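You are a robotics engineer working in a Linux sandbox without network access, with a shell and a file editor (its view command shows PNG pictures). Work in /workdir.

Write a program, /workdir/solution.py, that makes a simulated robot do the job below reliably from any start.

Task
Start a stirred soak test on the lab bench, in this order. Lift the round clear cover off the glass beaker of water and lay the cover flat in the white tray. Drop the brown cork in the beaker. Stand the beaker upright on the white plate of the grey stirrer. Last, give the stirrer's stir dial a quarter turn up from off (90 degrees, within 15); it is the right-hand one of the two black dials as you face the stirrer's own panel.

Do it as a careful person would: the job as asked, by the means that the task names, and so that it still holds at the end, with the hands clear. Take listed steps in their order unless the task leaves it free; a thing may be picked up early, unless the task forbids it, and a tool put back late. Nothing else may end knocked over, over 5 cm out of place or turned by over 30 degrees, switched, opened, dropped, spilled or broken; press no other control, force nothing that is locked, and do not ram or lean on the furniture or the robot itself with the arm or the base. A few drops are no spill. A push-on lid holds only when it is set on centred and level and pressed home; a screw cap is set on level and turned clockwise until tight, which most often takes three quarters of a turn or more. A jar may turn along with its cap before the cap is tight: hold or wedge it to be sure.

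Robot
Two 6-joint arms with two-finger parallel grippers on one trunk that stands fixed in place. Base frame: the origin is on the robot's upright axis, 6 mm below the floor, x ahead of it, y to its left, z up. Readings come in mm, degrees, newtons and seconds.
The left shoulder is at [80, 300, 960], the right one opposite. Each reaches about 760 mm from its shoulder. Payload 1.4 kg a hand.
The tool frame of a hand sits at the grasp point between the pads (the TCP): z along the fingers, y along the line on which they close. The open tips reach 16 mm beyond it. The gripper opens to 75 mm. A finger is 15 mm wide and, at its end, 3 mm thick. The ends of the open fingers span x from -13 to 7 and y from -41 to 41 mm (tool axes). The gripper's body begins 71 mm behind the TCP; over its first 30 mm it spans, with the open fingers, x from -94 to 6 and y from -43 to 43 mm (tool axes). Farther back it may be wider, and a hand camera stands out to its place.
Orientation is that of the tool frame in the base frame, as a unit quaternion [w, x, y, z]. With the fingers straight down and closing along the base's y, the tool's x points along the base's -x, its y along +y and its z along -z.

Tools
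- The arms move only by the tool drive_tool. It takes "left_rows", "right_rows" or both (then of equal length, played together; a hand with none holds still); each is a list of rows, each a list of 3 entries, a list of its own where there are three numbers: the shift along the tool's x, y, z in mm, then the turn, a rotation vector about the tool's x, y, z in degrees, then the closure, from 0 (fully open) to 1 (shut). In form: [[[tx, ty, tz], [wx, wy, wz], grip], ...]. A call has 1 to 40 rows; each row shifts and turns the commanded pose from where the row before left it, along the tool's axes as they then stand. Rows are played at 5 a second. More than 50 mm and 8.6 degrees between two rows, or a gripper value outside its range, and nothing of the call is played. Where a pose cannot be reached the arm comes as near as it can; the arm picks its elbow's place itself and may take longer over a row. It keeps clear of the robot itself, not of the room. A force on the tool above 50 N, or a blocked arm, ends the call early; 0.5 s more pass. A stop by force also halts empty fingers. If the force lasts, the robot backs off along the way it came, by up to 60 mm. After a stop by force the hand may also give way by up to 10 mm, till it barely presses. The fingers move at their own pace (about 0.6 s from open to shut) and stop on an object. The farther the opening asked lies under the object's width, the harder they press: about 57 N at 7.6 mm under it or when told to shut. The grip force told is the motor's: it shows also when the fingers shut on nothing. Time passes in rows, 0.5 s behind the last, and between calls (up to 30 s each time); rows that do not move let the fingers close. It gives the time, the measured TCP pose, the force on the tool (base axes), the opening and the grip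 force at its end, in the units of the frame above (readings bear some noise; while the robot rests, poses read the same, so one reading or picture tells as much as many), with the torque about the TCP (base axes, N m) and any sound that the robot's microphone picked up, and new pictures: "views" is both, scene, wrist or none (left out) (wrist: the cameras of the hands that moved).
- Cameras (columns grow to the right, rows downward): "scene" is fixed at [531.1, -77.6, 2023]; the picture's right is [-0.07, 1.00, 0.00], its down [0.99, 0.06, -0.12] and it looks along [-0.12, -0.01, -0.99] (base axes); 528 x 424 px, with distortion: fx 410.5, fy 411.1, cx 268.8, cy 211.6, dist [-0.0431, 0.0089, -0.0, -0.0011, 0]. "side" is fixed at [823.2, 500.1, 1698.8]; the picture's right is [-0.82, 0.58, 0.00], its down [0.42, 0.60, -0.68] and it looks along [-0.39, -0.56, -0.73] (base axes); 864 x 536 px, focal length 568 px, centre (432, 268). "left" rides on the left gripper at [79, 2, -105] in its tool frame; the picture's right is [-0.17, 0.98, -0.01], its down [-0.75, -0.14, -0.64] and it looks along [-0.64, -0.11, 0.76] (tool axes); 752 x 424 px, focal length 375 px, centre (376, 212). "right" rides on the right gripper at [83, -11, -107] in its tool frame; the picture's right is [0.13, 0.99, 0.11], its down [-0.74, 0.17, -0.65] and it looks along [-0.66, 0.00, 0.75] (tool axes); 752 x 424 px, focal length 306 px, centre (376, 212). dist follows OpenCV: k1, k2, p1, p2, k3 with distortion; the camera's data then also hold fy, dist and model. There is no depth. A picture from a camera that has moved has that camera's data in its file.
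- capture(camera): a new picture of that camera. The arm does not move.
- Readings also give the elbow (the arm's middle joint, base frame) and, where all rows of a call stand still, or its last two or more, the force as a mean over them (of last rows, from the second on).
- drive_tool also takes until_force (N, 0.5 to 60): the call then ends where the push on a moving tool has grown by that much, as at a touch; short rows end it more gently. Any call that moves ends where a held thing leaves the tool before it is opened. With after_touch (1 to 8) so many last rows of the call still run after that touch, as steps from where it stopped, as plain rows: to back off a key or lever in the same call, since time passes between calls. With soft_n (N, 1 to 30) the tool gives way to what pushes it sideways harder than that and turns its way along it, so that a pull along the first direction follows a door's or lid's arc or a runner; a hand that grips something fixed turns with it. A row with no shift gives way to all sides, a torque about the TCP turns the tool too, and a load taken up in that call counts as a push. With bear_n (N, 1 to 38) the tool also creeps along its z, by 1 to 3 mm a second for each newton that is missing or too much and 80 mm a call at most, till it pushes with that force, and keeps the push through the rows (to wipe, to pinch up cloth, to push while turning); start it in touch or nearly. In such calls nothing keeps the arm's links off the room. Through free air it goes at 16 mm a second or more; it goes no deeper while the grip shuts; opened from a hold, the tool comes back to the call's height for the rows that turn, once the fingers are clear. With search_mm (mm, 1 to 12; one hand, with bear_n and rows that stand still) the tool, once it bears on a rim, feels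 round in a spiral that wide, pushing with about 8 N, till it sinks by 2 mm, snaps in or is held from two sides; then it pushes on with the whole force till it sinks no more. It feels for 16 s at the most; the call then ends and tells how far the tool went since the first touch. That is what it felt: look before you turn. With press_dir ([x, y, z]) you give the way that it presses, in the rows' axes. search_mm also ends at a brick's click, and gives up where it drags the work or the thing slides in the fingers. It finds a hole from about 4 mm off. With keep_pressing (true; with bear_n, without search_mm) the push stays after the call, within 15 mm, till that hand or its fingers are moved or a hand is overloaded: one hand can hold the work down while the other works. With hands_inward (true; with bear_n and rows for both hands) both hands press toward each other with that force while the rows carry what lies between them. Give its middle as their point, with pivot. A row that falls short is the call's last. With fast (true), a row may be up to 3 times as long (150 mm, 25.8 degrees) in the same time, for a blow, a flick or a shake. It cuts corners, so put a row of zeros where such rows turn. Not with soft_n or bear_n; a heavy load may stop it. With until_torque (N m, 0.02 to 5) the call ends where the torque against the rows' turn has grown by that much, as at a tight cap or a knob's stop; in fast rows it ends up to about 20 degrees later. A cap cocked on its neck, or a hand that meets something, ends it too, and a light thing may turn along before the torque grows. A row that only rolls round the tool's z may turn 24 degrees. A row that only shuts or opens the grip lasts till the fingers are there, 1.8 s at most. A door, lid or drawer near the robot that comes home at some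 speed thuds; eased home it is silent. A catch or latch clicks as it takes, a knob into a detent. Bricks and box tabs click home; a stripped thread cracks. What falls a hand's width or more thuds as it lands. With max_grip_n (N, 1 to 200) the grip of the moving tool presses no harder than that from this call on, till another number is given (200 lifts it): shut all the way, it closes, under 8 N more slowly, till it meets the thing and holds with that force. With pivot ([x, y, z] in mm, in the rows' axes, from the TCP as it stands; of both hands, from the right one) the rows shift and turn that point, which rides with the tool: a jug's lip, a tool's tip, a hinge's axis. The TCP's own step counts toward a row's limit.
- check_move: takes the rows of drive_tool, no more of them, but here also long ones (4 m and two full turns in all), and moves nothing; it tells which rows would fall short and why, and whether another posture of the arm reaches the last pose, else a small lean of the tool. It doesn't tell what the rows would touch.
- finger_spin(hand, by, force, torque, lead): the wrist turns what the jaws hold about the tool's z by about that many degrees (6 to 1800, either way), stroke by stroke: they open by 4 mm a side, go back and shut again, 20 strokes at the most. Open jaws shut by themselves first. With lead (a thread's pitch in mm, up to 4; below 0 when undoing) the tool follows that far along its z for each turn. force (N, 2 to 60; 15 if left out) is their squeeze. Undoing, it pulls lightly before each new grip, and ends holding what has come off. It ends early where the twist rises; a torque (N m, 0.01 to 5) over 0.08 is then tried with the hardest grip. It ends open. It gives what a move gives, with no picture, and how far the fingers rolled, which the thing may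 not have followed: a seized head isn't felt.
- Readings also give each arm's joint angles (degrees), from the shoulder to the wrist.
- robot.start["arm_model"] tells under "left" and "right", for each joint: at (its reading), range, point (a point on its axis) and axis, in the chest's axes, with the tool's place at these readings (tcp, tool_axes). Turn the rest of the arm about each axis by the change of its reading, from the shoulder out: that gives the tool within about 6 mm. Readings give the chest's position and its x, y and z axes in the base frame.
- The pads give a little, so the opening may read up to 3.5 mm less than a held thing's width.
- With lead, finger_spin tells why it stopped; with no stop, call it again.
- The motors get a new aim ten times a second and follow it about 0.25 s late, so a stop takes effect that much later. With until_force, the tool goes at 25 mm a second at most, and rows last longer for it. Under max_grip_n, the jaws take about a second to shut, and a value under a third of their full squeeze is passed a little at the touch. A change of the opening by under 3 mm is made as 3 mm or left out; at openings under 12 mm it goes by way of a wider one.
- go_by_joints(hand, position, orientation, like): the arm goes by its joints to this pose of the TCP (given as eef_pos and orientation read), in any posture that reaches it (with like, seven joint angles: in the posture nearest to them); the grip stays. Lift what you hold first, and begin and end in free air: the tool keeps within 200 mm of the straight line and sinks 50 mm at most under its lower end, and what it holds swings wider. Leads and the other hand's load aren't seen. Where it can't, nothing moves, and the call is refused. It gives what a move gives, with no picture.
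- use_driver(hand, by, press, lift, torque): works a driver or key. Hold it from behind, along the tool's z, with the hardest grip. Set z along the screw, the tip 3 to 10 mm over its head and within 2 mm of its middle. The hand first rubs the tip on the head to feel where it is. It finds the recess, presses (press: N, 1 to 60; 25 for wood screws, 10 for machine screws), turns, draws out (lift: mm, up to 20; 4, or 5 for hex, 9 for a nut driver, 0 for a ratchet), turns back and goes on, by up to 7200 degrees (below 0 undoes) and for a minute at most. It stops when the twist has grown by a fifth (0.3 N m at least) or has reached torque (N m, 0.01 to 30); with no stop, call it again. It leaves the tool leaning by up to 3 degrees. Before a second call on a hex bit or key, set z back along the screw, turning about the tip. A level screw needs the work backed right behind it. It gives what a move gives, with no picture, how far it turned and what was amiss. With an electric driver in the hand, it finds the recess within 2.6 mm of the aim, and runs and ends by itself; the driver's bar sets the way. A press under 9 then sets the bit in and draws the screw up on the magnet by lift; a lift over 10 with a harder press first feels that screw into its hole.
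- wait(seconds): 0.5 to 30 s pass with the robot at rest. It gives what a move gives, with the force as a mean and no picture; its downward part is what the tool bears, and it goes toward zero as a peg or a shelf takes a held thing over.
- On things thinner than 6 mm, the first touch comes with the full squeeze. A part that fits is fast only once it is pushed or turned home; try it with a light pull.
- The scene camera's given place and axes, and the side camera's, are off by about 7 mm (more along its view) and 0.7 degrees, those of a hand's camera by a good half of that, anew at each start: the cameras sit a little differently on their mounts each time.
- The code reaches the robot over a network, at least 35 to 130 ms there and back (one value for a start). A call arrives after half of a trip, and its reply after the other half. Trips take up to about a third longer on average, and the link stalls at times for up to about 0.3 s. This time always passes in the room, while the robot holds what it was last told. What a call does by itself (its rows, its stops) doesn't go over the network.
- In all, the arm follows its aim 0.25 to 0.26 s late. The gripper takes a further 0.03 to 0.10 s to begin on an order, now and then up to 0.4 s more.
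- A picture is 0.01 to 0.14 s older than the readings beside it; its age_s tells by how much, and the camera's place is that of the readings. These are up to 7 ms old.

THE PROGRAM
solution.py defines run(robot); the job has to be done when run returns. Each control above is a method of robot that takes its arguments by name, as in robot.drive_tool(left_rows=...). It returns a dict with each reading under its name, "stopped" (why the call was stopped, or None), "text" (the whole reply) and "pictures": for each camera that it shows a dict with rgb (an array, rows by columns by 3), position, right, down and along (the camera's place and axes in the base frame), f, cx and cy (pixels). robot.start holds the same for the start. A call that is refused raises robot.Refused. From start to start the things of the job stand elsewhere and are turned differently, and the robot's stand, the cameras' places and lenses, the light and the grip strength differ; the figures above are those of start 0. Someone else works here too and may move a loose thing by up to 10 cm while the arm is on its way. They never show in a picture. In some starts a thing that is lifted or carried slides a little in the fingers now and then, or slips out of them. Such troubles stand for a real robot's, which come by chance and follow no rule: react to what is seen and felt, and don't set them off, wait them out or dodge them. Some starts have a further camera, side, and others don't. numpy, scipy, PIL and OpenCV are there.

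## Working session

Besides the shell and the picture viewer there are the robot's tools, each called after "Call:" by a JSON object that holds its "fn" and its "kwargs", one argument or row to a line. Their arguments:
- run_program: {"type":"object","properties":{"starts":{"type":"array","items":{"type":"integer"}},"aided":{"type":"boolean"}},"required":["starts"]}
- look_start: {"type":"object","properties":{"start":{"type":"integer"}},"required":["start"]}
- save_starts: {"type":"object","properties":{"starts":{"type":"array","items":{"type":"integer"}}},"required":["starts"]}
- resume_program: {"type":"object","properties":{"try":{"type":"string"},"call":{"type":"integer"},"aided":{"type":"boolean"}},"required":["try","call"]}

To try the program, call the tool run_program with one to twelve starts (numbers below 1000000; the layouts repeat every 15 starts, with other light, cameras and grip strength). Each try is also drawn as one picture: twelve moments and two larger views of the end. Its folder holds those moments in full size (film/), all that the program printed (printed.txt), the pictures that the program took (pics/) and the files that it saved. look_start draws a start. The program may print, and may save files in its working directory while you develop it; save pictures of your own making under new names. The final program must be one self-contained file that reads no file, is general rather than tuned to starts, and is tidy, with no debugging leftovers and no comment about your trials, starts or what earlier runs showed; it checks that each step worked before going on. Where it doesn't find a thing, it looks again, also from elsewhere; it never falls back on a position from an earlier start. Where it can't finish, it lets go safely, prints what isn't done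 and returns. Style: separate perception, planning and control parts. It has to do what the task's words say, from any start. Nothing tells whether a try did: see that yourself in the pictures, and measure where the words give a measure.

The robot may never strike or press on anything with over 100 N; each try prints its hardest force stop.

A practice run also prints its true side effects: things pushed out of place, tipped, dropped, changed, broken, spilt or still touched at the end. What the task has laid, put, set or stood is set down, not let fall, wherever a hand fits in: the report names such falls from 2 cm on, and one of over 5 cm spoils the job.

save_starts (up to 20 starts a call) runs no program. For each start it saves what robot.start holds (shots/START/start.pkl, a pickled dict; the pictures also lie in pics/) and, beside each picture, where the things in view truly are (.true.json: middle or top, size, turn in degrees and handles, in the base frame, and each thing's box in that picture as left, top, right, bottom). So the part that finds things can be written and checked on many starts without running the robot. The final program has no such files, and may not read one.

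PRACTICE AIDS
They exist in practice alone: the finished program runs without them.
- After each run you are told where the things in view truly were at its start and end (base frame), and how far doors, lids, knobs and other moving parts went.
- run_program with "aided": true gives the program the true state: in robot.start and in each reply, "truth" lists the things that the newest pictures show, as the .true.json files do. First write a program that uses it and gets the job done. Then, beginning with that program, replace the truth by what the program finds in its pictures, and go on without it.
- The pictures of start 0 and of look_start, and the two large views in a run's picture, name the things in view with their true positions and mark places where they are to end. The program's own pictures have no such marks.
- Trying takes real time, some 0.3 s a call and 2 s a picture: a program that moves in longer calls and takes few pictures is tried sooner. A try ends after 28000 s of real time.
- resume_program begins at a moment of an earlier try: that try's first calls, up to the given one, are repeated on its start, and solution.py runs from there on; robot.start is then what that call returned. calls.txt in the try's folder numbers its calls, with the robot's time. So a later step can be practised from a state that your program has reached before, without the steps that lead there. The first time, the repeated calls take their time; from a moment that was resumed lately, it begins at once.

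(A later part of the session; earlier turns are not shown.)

View /workdir/v/a.png

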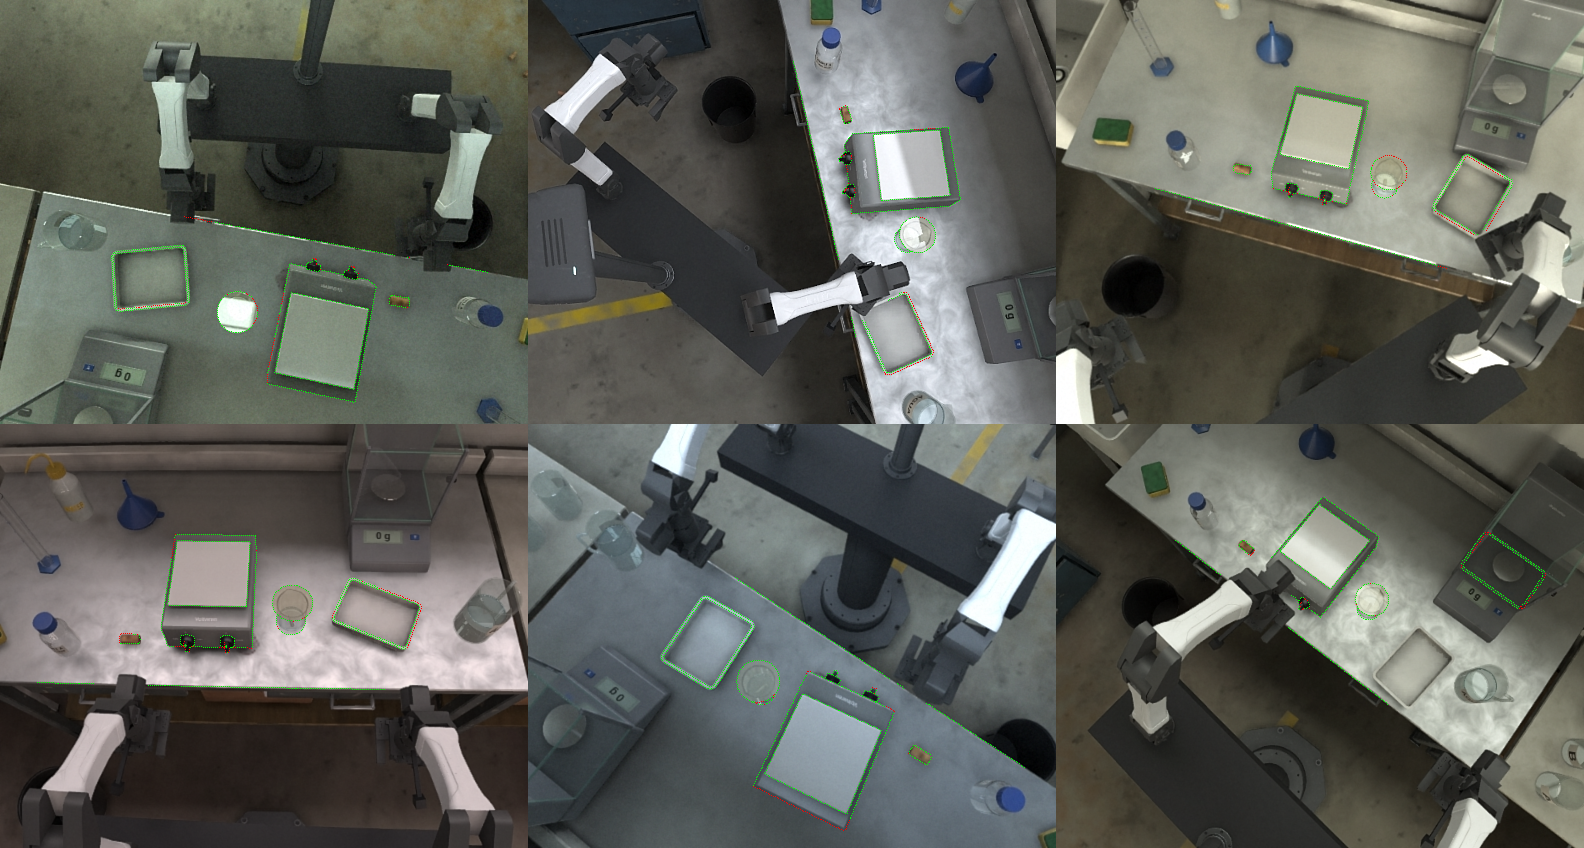

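```bash
cd /workdir && ls && cat src/a_geom.py
```

```text
cal.py
cal2.py
cal3.py
cal4.py
cal5.py
cal6.py
cal7.py
cams.pkl
dev.py
ov.py
pics
runs
sh.pkl
shots
solution.py
src
start0
t1.py
t2.py
t3.py
tr.py
v
vw.py
"""Start a stirred soak test: uncover the beaker, add the cork, stand the beaker on the stirrer, turn the stir dial.

Lengths are in mm and angles in degrees, in the robot's base frame unless another frame is named.
The parts, in order: geometry, perception, planning, control, and the job's steps.
"""
import cv2
import numpy as np
from scipy.spatial.transform import Rotation

# ======================================================================================================
# Geometry
# ======================================================================================================

AHEAD, LEFT, UP = np.eye(3)
FLAT = np.array([1.0, 1.0, 0.0])
HANDS = ("left", "right")


def norm(vector):
    return float(np.linalg.norm(vector))


def unit(vector):
    return np.asarray(vector, float) / max(norm(vector), 1e-12)


def spin(vector):
    """Rotation matrix of a rotation vector."""
    return cv2.Rodrigues(np.radians(np.asarray(vector, float)))[0]


def spin_of(matrix):
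    """Rotation vector of a rotation matrix."""
    return np.degrees(Rotation.from_matrix(matrix).as_rotvec())


def bearing(vector):
    return float(np.degrees(np.arctan2(vector[1], vector[0])))


def heading(yaw):
    return spin(UP * yaw)[:, 0]


def wrapped(angle, period=360.0):
    return (angle + period / 2) % period - period / 2


def tool_axes(yaw, pitch, roll=0.0):
    """Fingers pointing along yaw and dipping by pitch. With no roll they close level, the camera beneath them."""
    return spin(UP * yaw) @ spin(LEFT * (90 + pitch)) @ spin(UP * roll)


class Pose:
    """A frame: its origin p and its axes, the columns of R."""

    def __init__(self, p=(0, 0, 0), R=np.eye(3)):
        self.p, self.R = np.array(p, float), np.array(R, float)

    def __matmul__(self, other):
        return Pose(self.p + self.R @ other.p, self.R @ other.R)

    def __add__(self, shift):
        return Pose(self.p + shift, self.R)

    def __call__(self, points):
        return np.asarray(points, float) @ self.R.T + self.p

    def local(self, points):
        return (np.asarray(points, float) - self.p) @ self.R

    def inverse(self):
        return Pose(-self.p @ self.R, self.R.T)

    def advanced(self, distance):
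        return self + self.R[:, 2] * distance

    def nudged(self, twist):
        """Shifted by twist[:3] and turned by twist[3:], in its own axes."""
        return self @ Pose(twist[:3], spin(twist[3:]))

    def swung(self, vector, pivot):
        """Turned by a rotation vector about a point."""
        turn = spin(vector)
        return Pose(pivot + turn @ (self.p - pivot), turn @ self.R)

    def toward(self, other, share):
        return Pose(self.p + share * (other.p - self.p), self.R @ spin(share * spin_of(self.R.T @ other.R)))


class Kinematics:
    """An arm with a slewing base, three pitch joints and a wrist that yaws and rolls."""

    def __init__(self, model, chest):
        self.used = np.flatnonzero(np.any(model["axis"], axis=1))
        self.rest = np.array(model["at"])[self.used]
        self.limits = np.array(model["range"])[self.used]
        self.points = np.array(model["point"])[self.used] + chest
        self.axes = np.array([unit(model["axis"][joint]) for joint in self.used])
        axes = Rotation.from_matrix(np.transpose(model["tool_axes"])).as_matrix()
        self.tool = Pose(np.add(model["tcp"], chest), axes)
        links = self.links([0, 0, 90, 0, 90, 0])
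        points = [link(point) for link, point in zip(links, self.points)]
        axes = [link.R @ axis for link, axis in zip(links, self.axes)]
        wrist = points[5] + axes[5] * ((points[4] - points[5]) @ axes[5])
        self.base = points[0]
        self.shoulder = complex(points[1][0] - points[0][0], points[1][2])
        self.upper, self.fore, self.palm = (complex(*(b - a)[::2]) for a, b in zip(points[1:4], points[2:4] + [wrist]))
        self.wrist = (links[-1] @ self.tool).local(wrist)
        self.senses = np.sign([axes[0][2], axes[4][2], axes[5][0]])

    def links(self, angles):
        """How each link has moved from where the model has it."""
        links = [Pose()]
        for point, axis, change in zip(self.points, self.axes, angles - self.rest):
            turn = spin(axis * change)
            links.append(links[-1] @ Pose(point - turn @ point, turn))
        return links[1:]

    def forward(self, angles):
        return self.links(angles)[-1] @ self.tool

    def inverse(self, pose):
        """Joint angles for a pose of the tool, with the elbow up; None if it is too far."""
        wrist = pose(self.wrist)
        slew = bearing(wrist - self.base)
        across, _, along = pose.R.T @ spin(UP * slew)
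        pitch = np.arctan2(-along[2], along[0])
        beneath = np.array([-np.sin(pitch), 0.0, -np.cos(pitch)])
        yaw = np.degrees(np.arcsin(np.clip(along[1], -1, 1)))
        roll = np.degrees(np.arctan2(np.linalg.det([beneath, across, along]), beneath @ across))
        span = complex(norm((wrist - self.base)[:2]), wrist[2]) - self.shoulder - self.palm * np.exp(-1j * pitch)
        upper, fore = abs(self.upper), abs(self.fore)
        cosine = (abs(span) ** 2 - upper ** 2 - fore ** 2) / (2 * upper * fore)
        if abs(cosine) > 1:
            return None
        bend = np.arccos(cosine)
        shoulder = np.angle(self.upper / span * (upper + fore * np.exp(-1j * bend)))
        elbow = bend - np.angle(self.upper / self.fore)
        pitches = np.degrees([shoulder, elbow + np.pi / 2, pitch - shoulder - elbow])
        return np.array([slew * self.senses[0], *pitches, 90 + yaw * self.senses[1], roll * self.senses[2]])


def oblong(length, width, z=0.0, corner=0.0):
    """A level ring of points round a rectangle, counterclockwise, with rounded corners if asked."""
    signs = np.array([[1, 1], [-1, 1], [-1, -1], [1, -1]])
    steps = np.array([0, 30, 60, 90] if corner else [0])
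    angles = np.radians(90 * np.arange(4)[:, None] + steps).ravel()
    centres = np.repeat(signs * [length / 2 - corner, width / 2 - corner], len(steps), axis=0)
    return np.column_stack([centres + corner * np.c_[np.cos(angles), np.sin(angles)], np.full(len(angles), z)])


def circle(radius, z=0.0, count=48):
    angles = np.arange(count) * 2 * np.pi / count
    return np.column_stack([radius * np.cos(angles), radius * np.sin(angles), np.full(count, z)])


class Solid:
    """The convex body between two rings of points, with what a picture shows of it.

    tone names the colour channel that sets it off and the sign of the step into it (0: either way).
    shown names the edges to look for: first and last ring, sides, and creases that face the camera.
    """

    def __init__(self, first, last, tone=("light", 0), shown="first last sides", clear=False):
        self.points = np.vstack([first, last])
        self.count, self.tone, self.shown, self.clear = len(first), tone, shown, clear

    def placed(self, pose, scale=1.0):
        return Solid(*np.split(pose(self.points * scale), 2), self.tone, self.shown, self.clear)

    def planes(self):
        """Outward normals and offsets of the side faces, then of the two ends."""
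        first, last = np.split(self.points, 2)
        normals = np.cross(np.roll(last, -1, 0) - first, last - np.roll(first, -1, 0))
        ends = [np.cross(ring - ring[0], np.roll(ring, -1, 0) - ring[0]).sum(0) for ring in (first, last)]
        normals = np.vstack([normals, *ends])
        anchors = np.vstack([(first + last + np.roll(first + last, -1, 0)) / 4, first.mean(0), last.mean(0)])
        outward = np.sign(np.sum(normals * (anchors - self.points.mean(0)), 1))
        normals *= (outward / np.linalg.norm(normals, axis=1))[:, None]
        return normals, np.sum(normals * anchors, 1)

    def distance(self, points):
        """How far points lie outside of it, at least; below zero inside."""
        normals, offsets = self.planes()
        return (points @ normals.T - offsets).max(-1)

    def hides(self, eye, points, slack=3.0):
        normals, offsets = self.planes()
        rates = (points - eye) @ normals.T + 1e-9
        shares = (offsets - normals @ eye) / rates
        enters, leaves = np.where(rates < 0, shares, 0).max(1), np.where(rates > 0, shares, np.inf).min(1)
        return (enters < leaves) & ((1 - enters) * np.linalg.norm(points - eye, axis=1) > slack)

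    def edges(self, eye):
        """The shown edges as pairs of indices into its points, and which of them lie on its outline."""
        normals, offsets = self.planes()
        facing, n = normals @ eye > offsets, self.count
        this, following = np.arange(n), (np.arange(n) + 1) % n
        groups = {"first": (this, following, facing[:n], facing[n]),
                  "last": (this + n, following + n, facing[:n], facing[n + 1]),
                  "sides": (following, following + n, facing[:n], facing[following])}
        pairs, outline = [np.zeros((0, 2), int)], [np.zeros(0, bool)]
        for name, (a, b, one, other) in groups.items():
            if name in self.shown:
                sharp = "creases" in self.shown and (name != "sides" or n < 8)
                drawn = (one != other) | (sharp & (one | self.clear))
                pairs.append(np.c_[a, b][drawn])
                outline.append((one != other)[drawn])
        return np.vstack(pairs), np.concatenate(outline)
```

```bash
cd /workdir && cat src/b_fit.py
```

```text
# ======================================================================================================
# Perception: cameras, and fitting solids to the edges in their pictures
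# ======================================================================================================

class Edges:
    """An image's light, yellow and red channels and their slopes, in units of a clear edge."""

    CLEAR_EDGE = {"light": 0.016, "yellow": 0.007, "red": 0.02}
    SECTORS = 12

    def __init__(self, rgb):
        self.rgb = np.asarray(rgb)
        self.size = np.array(self.rgb.shape[1::-1])
        red, green, blue = cv2.split(cv2.GaussianBlur(self.rgb.astype(np.float32), (0, 0), 0.7))
        light = (red + green + blue) / 3 + 40
        self.channels = {"light": 2 * np.sqrt(light / np.median(light)),
                         "yellow": cv2.GaussianBlur(((red + green) / 2 - blue) / light, (0, 0), 0.8),
                         "red": cv2.GaussianBlur((red - (green + blue) / 2) / light, (0, 0), 0.6)}
        self.slopes = {name: np.dstack([cv2.Scharr(plane, -1, 1, 0), cv2.Scharr(plane, -1, 0, 1)])
                       / (32 * self.CLEAR_EDGE[name]) for name, plane in self.channels.items()}
        self.maps = {}

    def edge_map(self, channel, signed, tolerance):
        """Per direction and pixel of the half-size picture: how well an edge that faces this way fits there."""
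        key = channel, signed, tolerance
        if key not in self.maps:
            slope = self.slopes[channel]
            layers = []
            for angle in np.arange(self.SECTORS) * 2 * np.pi / self.SECTORS:
                if not signed and angle >= np.pi - 1e-6:
                    layers += layers
                    break
                cosine, sine = np.float32([np.cos(angle), np.sin(angle)])
                across, along = slope[..., 0] * cosine + slope[..., 1] * sine, slope[..., 1] * cosine - slope[..., 0] * sine
                strength = np.maximum((across if signed else np.abs(across)) - 1.5 * np.abs(along), 0)
                layer = cv2.resize(strength / (strength + 1), None, fx=0.5, fy=0.5, interpolation=cv2.INTER_AREA)
                reach = int(tolerance / 4)
                layer = cv2.dilate(layer, cv2.getStructuringElement(cv2.MORPH_ELLIPSE, (2 * reach + 1,) * 2))
                layers.append(cv2.GaussianBlur(layer, (0, 0), tolerance / 4))
            self.maps[key] = np.array(layers)
        return self.maps[key]


class Picture(Edges):
    """A camera's image with its lens and its pose as read."""

    def __init__(self, data):
        super().__init__(data["rgb"])
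        axes = Rotation.from_matrix(np.column_stack([data["right"], data["down"], data["along"]])).as_matrix()
        self.pose = Pose(data["position"], axes)
        self.focal = np.array([data["f"], data.get("fy", data["f"])])
        self.centre = np.array([data["cx"], data["cy"]]) - 0.5
        self.distortion = data.get("dist")

    def project(self, camera, points):
        """Pixels of points as seen from a camera pose."""
        local = camera.local(points)
        flat = local[..., :2] / np.maximum(local[..., 2:], 5.0)
        if self.distortion is not None:
            k1, k2, p1, p2, k3 = self.distortion
            r2 = np.minimum(np.sum(flat ** 2, -1, keepdims=True), 2.0)
            flat = flat * (1 + r2 * (k1 + r2 * (k2 + r2 * k3)) + 2 * flat @ [[p2], [p1]]) + r2 * [p2, p1]
        return flat * self.focal + self.centre

    def ray(self, camera, pixel):
        flat = (np.asarray(pixel, float) - self.centre) / self.focal
        if self.distortion is not None:
            flat = cv2.undistortPoints(flat.reshape(1, 1, 2), np.eye(3), np.asarray(self.distortion, float)).ravel()
        return unit(camera.R @ [*flat, 1.0])


def sample(image, pixels, border=cv2.BORDER_REPLICATE):
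    """An image's values at a 2-D array of pixels."""
    return cv2.remap(image, pixels.astype(np.float32), None, cv2.INTER_LINEAR, borderMode=border)


class Belief:
    """Named groups of numbers with one joint Gaussian uncertainty."""

    def __init__(self, mean=(), covariance=np.zeros((0, 0)), slots=()):
        self.mean, self.covariance, self.slots = np.array(mean, float), covariance.copy(), dict(slots)

    def __contains__(self, name):
        return name in self.slots

    def __getitem__(self, name):
        return self.mean[self.slots[name]]

    def shifted(self, indices=(), change=0.0):
        other = Belief(self.mean, self.covariance, self.slots)
        other.mean[list(indices)] += change
        return other

    def indices(self, names):
        return np.concatenate([self.slots[name] for name in dict.fromkeys(names)])

    def spread(self, name):
        return np.sqrt(np.diag(self.covariance)[self.slots[name]])

    def set(self, name, values, spread):
        """Add a group, or forget what was known of it."""
        if name not in self.slots:
            self.slots[name] = len(self.mean) + np.arange(len(values))
            self.mean, self.covariance = np.pad(self.mean, (0, len(values))), np.pad(self.covariance, (0, len(values)))
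        slot = self.slots[name]
        self.mean[slot] = values
        self.covariance[slot, :] = self.covariance[:, slot] = 0
        self.loosen(name, spread)

    def loosen(self, name, spread):
        slot = self.slots[name]
        self.covariance[slot, slot] += np.square(spread) + 1e-12

    def informed(self, indices, rows, misses):
        """The belief after measurements rows @ change = misses, each of unit noise."""
        weight, linked = rows.T @ rows, self.covariance[:, indices]
        gain = linked @ np.linalg.inv(np.eye(len(indices)) + weight @ linked[indices])
        covariance = self.covariance - gain @ weight @ linked.T
        return Belief(self.mean + gain @ rows.T @ misses, (covariance + covariance.T) / 2, self.slots)


class Outline:
    """Points along the edges that a view should show of some things, and how they move with the belief."""

    def __init__(self, view, belief, names, indices=(), spacing=4.0):
        picture, camera = view.picture, view.camera(belief)
        solids = [(name, solid) for name in names for solid in view.solids(belief, name)]
        screens = [solid for name in view.screens if name not in names for solid in view.solids(belief, name)]
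        screens += [solid for name, solid in solids if name in view.screens]
        points = np.vstack([solid.points for _, solid in solids])
        pixels, in_front = picture.project(camera, points), camera.local(points)[:, 2] > 10
        parts, start = [], 0
        for index, (name, solid) in enumerate(solids):
            pairs, outer = solid.edges(camera.p)
            pairs += start
            spans = pixels[pairs[:, 1]] - pixels[pairs[:, 0]]
            lengths = np.minimum(np.linalg.norm(spans, axis=1), 600) * in_front[pairs].all(1)
            marks = np.arange(spacing / 2, lengths.sum(), spacing)
            edge = np.searchsorted(np.cumsum(lengths), marks)
            share = ((np.cumsum(lengths)[edge] - marks) / lengths[edge])[:, None]
            a, b = pairs[edge].T
            spots = share * pixels[a] + (1 - share) * pixels[b]
            normals = spans[edge] @ [[0, 1], [-1, 0]] / np.linalg.norm(spans[edge], axis=1, keepdims=True)
            middle = pixels[start:start + len(solid.points)].mean(0)
            normals *= np.where(np.sum(normals * (middle - spots), 1) * (solid.tone[1] or 1) < 0, -1, 1)[:, None]
            seen = view.shows(name, spots)
            near = share / camera.local(points[a])[:, 2:], (1 - share) / camera.local(points[b])[:, 2:]
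            places = (near[0] * points[a] + near[1] * points[b]) / (near[0] + near[1])
            for screen in screens:
                if screen is not solid and not screen.clear and seen.any():
                    seen &= ~screen.hides(camera.p, places)
            signed = (outer[edge] | solid.clear) & (solid.tone[1] != 0)
            parts.append([part[seen] for part in (a, b, share, spots, normals, signed, np.full(len(a), index))])
            start += len(solid.points)
        a, b, share, self.spots, self.normals, self.signed, self.solid = map(np.concatenate, zip(*parts))
        self.picture = picture
        self.thing = np.array([name for name, _ in solids])[self.solid]
        self.channel = np.array([solid.tone[0] for _, solid in solids])[self.solid]
        self.pixel_size = camera.local((points[a] + points[b]) / 2)[:, 2] / picture.focal[0]
        self.motion = np.zeros((len(a), 2, len(indices)))
        for column, index in enumerate(indices):
            other = belief.shifted([index], 1e-3)
            moved = np.vstack([solid.points for name in names for solid in view.solids(other, name)])
            change = (picture.project(view.camera(other), moved) - pixels) / 1e-3
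            self.motion[..., column] = share * change[a] + (1 - share) * change[b]

    def kinds(self):
        for channel, signed in sorted(set(zip(self.channel, self.signed))):
            yield channel, signed, np.flatnonzero((self.channel == channel) & (self.signed == signed))

    def scores(self, changes, tolerance, most=260):
        """For each row of changes to the belief: about how many of the points come to lie on an edge."""
        total, stride = np.zeros(len(changes)), 1 + len(self.spots) // most
        for channel, signed, which in self.kinds():
            which, layers = which[::stride], self.picture.edge_map(channel, signed, tolerance)
            angles = np.arctan2(self.normals[which, 1], self.normals[which, 0])
            sector = np.rint(angles * len(layers) / (2 * np.pi)).astype(int) % len(layers)
            cells = ((self.spots[which, :, None] + self.motion[which] @ changes.T + 0.5) / 2).astype(int)
            column, row = np.clip(cells[:, 0], 0, layers.shape[2] - 1), np.clip(cells[:, 1], 0, layers.shape[1] - 1)
            total += stride * layers[sector[:, None], row, column].sum(0)
        return total

    def offsets(self, reach):
        """How far along its normal each point is from the best edge nearby, and that edge's strength (0 to 1)."""
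        steps = np.arange(-reach - 0.5, reach + 0.6, 0.5)
        offset, strength = np.zeros((2, len(self.spots)))
        for channel, signed, which in self.kinds():
            normals = self.normals[which, None]
            tangents = normals @ [[0, 1], [-1, 0]]
            line = self.spots[which, None] + steps[:, None] * normals
            slope = np.mean([sample(self.picture.slopes[channel], line + side * tangents) for side in (-2, 0, 2)], 0)
            across, along = np.sum(slope * normals, 2), np.sum(slope * tangents, 2)
            across = across if signed else np.abs(across)
            before, here, after = across[:, :-2], across[:, 1:-1], across[:, 2:]
            peaks = np.maximum(here - np.abs(along[:, 1:-1]), 0) * (here > before) * (here >= after)
            best = np.arange(len(which)), np.argmax(peaks * np.exp(-(steps[1:-1] / reach) ** 2), 1)
            bend = np.minimum(before[best] - 2 * here[best] + after[best], -1e-9)
            offset[which] = steps[1:-1][best[1]] + np.clip(0.25 * (before[best] - after[best]) / bend, -0.25, 0.25)
            strength[which] = peaks[best] ** 2 / (peaks[best] ** 2 + 0.5)
        return offset, strength

    def support(self, name):
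        """The share of a thing's outline that lies on edges, and how many of its points are in view."""
        offset, strength = self.offsets(3.0)
        hits = (strength * np.exp(-0.5 * (offset / np.hypot(0.9, 0.5 / self.pixel_size)) ** 2))[self.thing == name]
        return (float(hits.mean()) if len(hits) else 0.0), len(hits)


def search(view, belief, names, indices):
    """The change of the belief, within its uncertainty, that lays the things best on the picture's edges."""
    random = np.random.default_rng(0)
    values, vectors = np.linalg.eigh(belief.covariance[np.ix_(indices, indices)])
    root = vectors * np.sqrt(np.maximum(values, 0))
    outline = Outline(view, belief, names, indices)
    if len(outline.spots) < 8:
        return np.zeros(len(indices))
    effect = outline.motion.reshape(-1, len(indices)) @ root
    values, vectors = np.linalg.eigh(effect.T @ effect / len(outline.spots))
    telling = values >= min(0.1, values[-1])
    travel, basis = np.sqrt(values[telling]), root @ vectors[:, telling]
    crowd = np.vstack([np.zeros(len(travel)), 1.2 * random.standard_normal((5000, len(travel)))])
    for tolerance in [step for step in (16, 8, 4) if step < 1.5 * travel[-1]] + [2]:
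        for _ in range(5):
            merit = 0.3 * outline.scores(crowd @ basis.T, tolerance) - 0.5 * np.sum(crowd ** 2, 1)
            elite = crowd[np.argsort(-merit)[:50]]
            parents = elite[random.integers(len(elite), size=(3, 700))]
            jitter = random.standard_normal(parents[0].shape) * np.minimum(0.5, 0.4 * tolerance / travel)
            crowd = np.vstack([elite, parents[0] + random.random((700, 1)) * (0.7 * (parents[1] - parents[2]) + jitter)])
    return basis @ crowd[0]


def fit(view, belief, names, searching=True):
    """The belief after fitting the named things to a view, and their outline as it then lies."""
    indices = belief.indices(view.groups(names))
    current = belief.shifted(indices, search(view, belief, names, indices) if searching else 0.0)
    for reach in (4.0, 3.0, 2.5, 2.0):
        outline = Outline(view, current, names, indices)
        if not len(outline.spots):
            break
        offset, strength = outline.offsets(reach)
        rows = np.einsum("nik,ni->nk", outline.motion, outline.normals)
        misses = offset + rows @ (current.mean - belief.mean)[indices]
        noise = np.hypot(0.5, 0.3 / outline.pixel_size)
        for _ in range(4):
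            left = (misses - rows @ (current.mean - belief.mean)[indices]) / (noise * reach / 2)
            weight = np.sqrt(strength / (1 + left ** 2)) / (2.5 * noise)
            current = belief.informed(indices, rows * weight[:, None], misses * weight)
    return current, Outline(view, current, names)
```

```bash
cd /workdir && cat src/c_world.py
```

```text
# ======================================================================================================
# Perception: the things' shapes, and what is known of where they are
# ======================================================================================================

DARK, PALE, PLAIN = ("light", -1), ("light", 1), ("light", 0)
YELLOW, BLUE, BROWN = ("yellow", 1), ("yellow", -1), ("red", 1)

# Nominal sizes. Each thing's true scale is measured in the pictures.
PLATE_HEIGHT, PLATE_WIDTH = 100.0, 175.0
BEAKER_RADIUS, BEAKER_HEIGHT, WATER_RADIUS, WATER_LEVEL = 35.0, 95.0, 32.8, 19.5
COVER_RADIUS, COVER_THICKNESS = 45.0, 4.6
CORK_RADIUS, CORK_LENGTH = 11.8, 44.0
TRAY_FLOOR, TRAY_WALL, TRAY_HEIGHT = 4.0, 6.0, 29.5
KNOB_DEPTH, BAR_DEPTH, BAR_WIDTH = 12.6, 24.6, 7.6
BEVEL = 0.5  # rounded edges show this far inside a thing's size

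# The stirrer's frame lies on the bench under the plate's middle, x away from the panel.
# A dial's frame has z out of the panel and x toward the off mark. The stir dial comes first.
HOUSING_SIDE = np.array([[-150.7, 99, 9.3], [-138.9, 99, 86.0], [118.3, 99, 84.5], [118.3, 99, 9.3]])
HOUSING = Solid(HOUSING_SIDE, HOUSING_SIDE * [1, -1, 1])
PLATE = Solid(oblong(PLATE_WIDTH - 1, PLATE_WIDTH - 1, 93.3), oblong(PLATE_WIDTH + 1, PLATE_WIDTH + 1, 98.7), PALE)
DIAL_SEATS = [Pose([-147.9, side, 48.0], spin(LEFT * -81.4)) for side in (-45.2, 45.2)]
DIAL = [Solid(circle(16.7, 0, 24), circle(15.8, KNOB_DEPTH, 24), DARK),
        Solid(oblong(30.7, BAR_WIDTH, KNOB_DEPTH), oblong(30.7, BAR_WIDTH, BAR_DEPTH), DARK, "last sides")]
POINTER = Solid(oblong(10.4, 2.8, BAR_DEPTH) + 10.1 * AHEAD, oblong(10.4, 2.8, BAR_DEPTH + 0.2) + 10.1 * AHEAD, PALE)
COVER = [Solid(circle(COVER_RADIUS - BEVEL, 0.2), circle(COVER_RADIUS - BEVEL, COVER_THICKNESS - 0.2), tone)
         for tone in (YELLOW, PLAIN)]
GLASS = Solid(circle(BEAKER_RADIUS - BEVEL, 1), circle(BEAKER_RADIUS - BEVEL, BEAKER_HEIGHT - BEVEL))
CORK = Solid(circle(CORK_RADIUS, BEVEL - CORK_LENGTH / 2, 24), circle(CORK_RADIUS, CORK_LENGTH / 2 - BEVEL, 24),
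             BROWN).placed(Pose(R=spin(LEFT * 90)))

# Sections of a finger in the tool frame: z, the x of its two flanks, and the y of its pad and its back when shut.
FINGER_SECTIONS = [(14.0, 7.0, -5.8, 0.1, 2.8), (-12.5, 7.0, -28.2, 0.8, 7.4), (-44.0, 7.0, -50.3, 1.6, 20.4),
                   (-52.0, 7.0, -70.0, 3.0, 24.0), (-68.0, 7.0, -85.0, 3.0, 24.0)]
GRIPPER_BODY = Solid(oblong(100, 86, -58) - 44 * AHEAD, oblong(100, 86, -101) - 44 * AHEAD, shown="")
FULL_OPENING, TIP_REACH = 75.0, 16.0


def sheet(ring, tone):
    """A flat patch whose whole border shows."""
    return Solid(ring - 0.1 * UP, ring, tone, "first last", clear=True)


def gripper_solids(opening):
    solids = [GRIPPER_BODY]
    for side in (1, -1):
        rings = [np.array([[x, side * (opening / 2 + y), z] for x, y in ((near, pad), (near, back), (far, back), (far, pad))])
                 for z, near, far, pad, back in FINGER_SECTIONS]
        solids += [Solid(a, b, DARK, shown) for a, b, shown in zip(rings, rings[1:], ("first sides", "sides", "", ""))]
    return solids


class World:
    """The things' places and sizes and the errors of the cameras and arms, as one belief.

    A loose thing has a pose on its holder: the bench, the plate, the tray, the beaker's rim or a hand.
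    Methods that take a belief answer for that one instead of the present one.
    """

    LOOSE = ("beaker", "cover", "cork")

    def __init__(self, kinematics):
        self.kinematics = kinematics
        self.angles, self.opening, self.holder = {}, {}, {}
        self.belief = Belief()
        self.belief.set("sizes", [1.0, 1.0, 1.0, WATER_LEVEL], [0.012, 0.012, 0.025, 1.5])
        for camera in ("scene", "side"):
            self.belief.set(camera, np.zeros(6), [4, 4, 10, 0.5, 0.5, 0.5])
        for hand in HANDS:
            self.belief.set(f"{hand} mount", np.zeros(6), [2, 2, 5, 0.3, 0.3, 0.3])
            self.belief.set(f"{hand} joints", np.zeros(6), [0.55, 0.25, 0.35, 2.2, 1.3, 2.2])
            self.belief.set(f"{hand} base", np.zeros(3), [9, 5, 3])
            self.note_move(hand)

    def note_move(self, hand):
        """Each posture has a small error of its own."""
        self.belief.set(f"{hand} play", np.zeros(6), [0.7] * 3 + [0.15] * 3)

    def things(self):
        return [name for name in ("stirrer", "edge", "tray", *self.LOOSE) if name in self.holder]

    def groups(self, name):
        """The groups of the belief that a thing's or a hand's place depends on."""
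        if name in HANDS:
            return [f"{name} joints", f"{name} base", f"{name} play"]
        if name in self.LOOSE:
            holder = self.holder[name]
            return [name, "sizes", "room"] + (self.groups(holder) if holder in HANDS + self.LOOSE else [])
        return ["room", "stirrer", "dials"] if name in ("stirrer", "pointer") else ["room", name]

    def scale(self, name="stirrer", belief=None):
        belief = belief or self.belief
        return belief["room"][1] * (belief["sizes"][self.LOOSE.index(name)] if name in self.LOOSE else 1.0)

    def seat(self, holder, belief=None):
        """The frame that the things on a holder are placed in."""
        belief = belief or self.belief
        if holder in HANDS:
            return self.tool(holder, belief=belief)
        if holder == "beaker":
            return self.pose(holder, belief).advanced(BEAKER_HEIGHT * self.scale(holder, belief))
        bench, scale = belief["room"]
        return Pose(UP * (bench + scale * {"bench": 0.0, "tray": TRAY_FLOOR, "plate": PLATE_HEIGHT}[holder]))

    def level(self, holder="bench"):
        return self.seat(holder).p[2]

    def pose(self, name, belief=None):
        belief = belief or self.belief
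        seat, values = self.seat(self.holder[name], belief), belief[name]
        return seat.nudged(values if name in self.LOOSE else [values[0], values[1], 0, 0, 0, values[2]])

    def dial(self):
        """The stir dial's frame, turned as the dial is."""
        seat = DIAL_SEATS[0]
        return self.pose("stirrer") @ Pose(seat.p * self.scale(), seat.R @ spin(-UP * self.belief["dials"][0]))

    def tool(self, hand, angles=None, belief=None):
        """Where the tool truly is when the motors read these angles."""
        belief = belief or self.belief
        angles = self.angles[hand] if angles is None else angles
        pose = self.kinematics[hand].forward(angles + belief[f"{hand} joints"]) + belief[f"{hand} base"]
        return pose.nudged(belief[f"{hand} play"])

    def motor_angles(self, hand, pose):
        """The readings at which the tool is truly at a pose; None if it is too far."""
        play = Pose().nudged(self.belief[f"{hand} play"])
        angles = self.kinematics[hand].inverse(pose @ play.inverse() + -self.belief[f"{hand} base"])
        return None if angles is None else angles - self.belief[f"{hand} joints"]

    def put(self, name, holder, pose, spread):
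        """Note that a loose thing is now at this pose, on this holder."""
        local = self.seat(holder).inverse() @ pose
        self.holder[name] = holder
        self.belief.set(name, [*local.p, *spin_of(local.R)], spread)

    def freedom(self, name, distance):
        """The spreads with which a thing may have shifted on its holder by about this distance."""
        if self.holder[name] in HANDS:
            return [distance] * 6
        turning = 2.0 * distance * (name == "cork")
        return {"stirrer": [distance, distance, distance / 3],
                "tray": [distance, distance, distance / 2, 0, 0, 0]}.get(name, [distance, distance, 0, 0, 0, turning])

    def solids(self, name, belief=None):
        belief = belief or self.belief
        pose, scale = self.pose("stirrer" if name == "pointer" else name, belief), self.scale(name, belief)
        if name in ("stirrer", "pointer"):
            dials = [seat @ Pose(R=spin(-UP * angle)) for seat, angle in zip(DIAL_SEATS, belief["dials"])]
            parts = [POINTER.placed(dials[0])]
            if name == "stirrer":
                parts += [POINTER.placed(dials[1]), PLATE, HOUSING] + [part.placed(dial) for dial in dials for part in DIAL]
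        elif name == "beaker":
            parts = [GLASS, sheet(circle(WATER_RADIUS, belief["sizes"][3]), BLUE)]
        elif name == "tray":
            (length, width, height), scale = belief[name][3:], 1.0
            parts = [sheet(oblong(length - 2 * BEVEL, width - 2 * BEVEL, height, 14), PALE),
                     sheet(oblong(length - 2 * TRAY_WALL, width - 2 * TRAY_WALL, height, 9), DARK),
                     Solid(oblong(length, width, 0, 14), oblong(length, width, height - 3, 14), shown="",
                           clear=self.holder.get("cover") in ("tray", *HANDS))]
        elif name == "edge":
            parts = [Solid(*[[[0, y, 0], [3000, y, 0], [3000, y, -1]] for y in (start, start + 50)], shown="sides", clear=True)
                     for start in range(-400, 400, 50)]
        else:
            parts = COVER if name == "cover" else [CORK]
        return [part.placed(pose, scale) for part in parts]


class View:
    """One picture, with the robot as it stood when the picture was taken."""

    def __init__(self, world, source, data):
        self.world, self.source, self.picture = world, source, Picture(data)
        self.angles = dict(world.angles)
        self.free = np.ones(self.picture.rgb.shape[:2], np.uint8)
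        if source in HANDS:
            self.mount = world.kinematics[source].forward(self.angles[source]).inverse() @ self.picture.pose
            self.gripper = gripper_solids(world.opening[source])
            for solid in self.solids(world.belief, source):
                cv2.fillConvexPoly(self.free, self.silhouette(world.belief, solid.points), 0)
            self.free = cv2.erode(self.free, np.ones((11, 11), np.uint8))
        camera = self.camera(world.belief)
        for hand in set(HANDS) - {source}:
            centres, radii = arm_balls(world, hand, self.angles[hand], world.opening[hand])
            for pixel, radius, depth in zip(self.picture.project(camera, centres), radii, camera.local(centres)[:, 2]):
                if depth > 100:
                    cv2.circle(self.free, pixel.astype(int).tolist(), int((radius + 12) * self.picture.focal[0] / depth), 0, -1)

    @property
    def screens(self):
        """The things that can hide one another."""
        return [name for name in self.world.things() if name != "edge"] + [self.source] * (self.source in HANDS)

    def camera(self, belief):
        if self.source in HANDS:
            tool = self.world.tool(self.source, self.angles[self.source], belief)
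            return (tool @ self.mount).nudged(belief[f"{self.source} mount"])
        return self.picture.pose.nudged(belief[self.source])

    def groups(self, names):
        own = [f"{self.source} mount", *self.world.groups(self.source)] if self.source in HANDS else [self.source]
        return own + [group for name in names for group in self.world.groups(name)]

    def solids(self, belief, name):
        if name == self.source:
            tool = self.world.tool(name, self.angles[name], belief)
            return [solid.placed(tool) for solid in self.gripper]
        return self.world.solids(name, belief)

    def shows(self, name, pixels):
        """Which pixels lie in the picture and clear of the robot."""
        column, row = np.clip(pixels, 0, self.picture.size - 1).astype(int).T
        return np.all((pixels > 3) & (pixels < self.picture.size - 4), 1) & ((self.free[row, column] > 0) | (name == self.source))

    def silhouette(self, belief, points):
        return cv2.convexHull(np.rint(self.picture.project(self.camera(belief), points)).astype(np.int32))


def hand_balls(opening):
    """Balls that wrap the fingers and the gripper's body, in the tool frame."""
    sections = np.array(FINGER_SECTIONS)
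    sections[0, 0] = TIP_REACH - 1
    shares = np.linspace(0, len(sections) - 1, 9)
    sections = np.column_stack([np.interp(shares, np.arange(len(sections)), column) for column in sections.T])
    points = [[x, side * (opening / 2 + back), z] for z, near, far, _, back in sections
              for x in np.linspace(near, far, 4) for side in (1, -1)]
    points += [[x, y, z] for x in np.linspace(-94, 6, 5) for y in (-43, 0, 43) for z in (-71, -101)]
    return np.array(points), np.ones(len(points))


def arm_balls(world, hand, angles, opening):
    """Centres and radii of balls that wrap an arm, with its hand and that hand's camera."""
    kinematics, tool = world.kinematics[hand], world.tool(hand, angles)
    links = kinematics.links(angles + world.belief[f"{hand} joints"])
    _, shoulder, elbow, wrist, motor, _ = (link(point) + world.belief[f"{hand} base"]
                                           for link, point in zip(links, kinematics.points))
    centres, radii = hand_balls(opening)
    lens, hub = tool(world.lens[hand]), tool(kinematics.wrist)
    neck = hub + 42 * tool.R[:, 2]
    rods = [(shoulder, elbow, 45, 6), (elbow, wrist, 42, 7), (wrist, hub, 42, 3), (hub, motor, 42, 2), (hub, neck, 34, 3),
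            (neck, lens, 8, 8), (lens, lens - 10 * tool.R[:, 2] + 6 * tool.R[:, 0], 16, 2)]
    return (np.vstack([tool(centres)] + [np.linspace(start, end, count) for start, end, _, count in rods]),
            np.concatenate([radii] + [np.full(count, radius) for _, _, radius, count in rods]))
```

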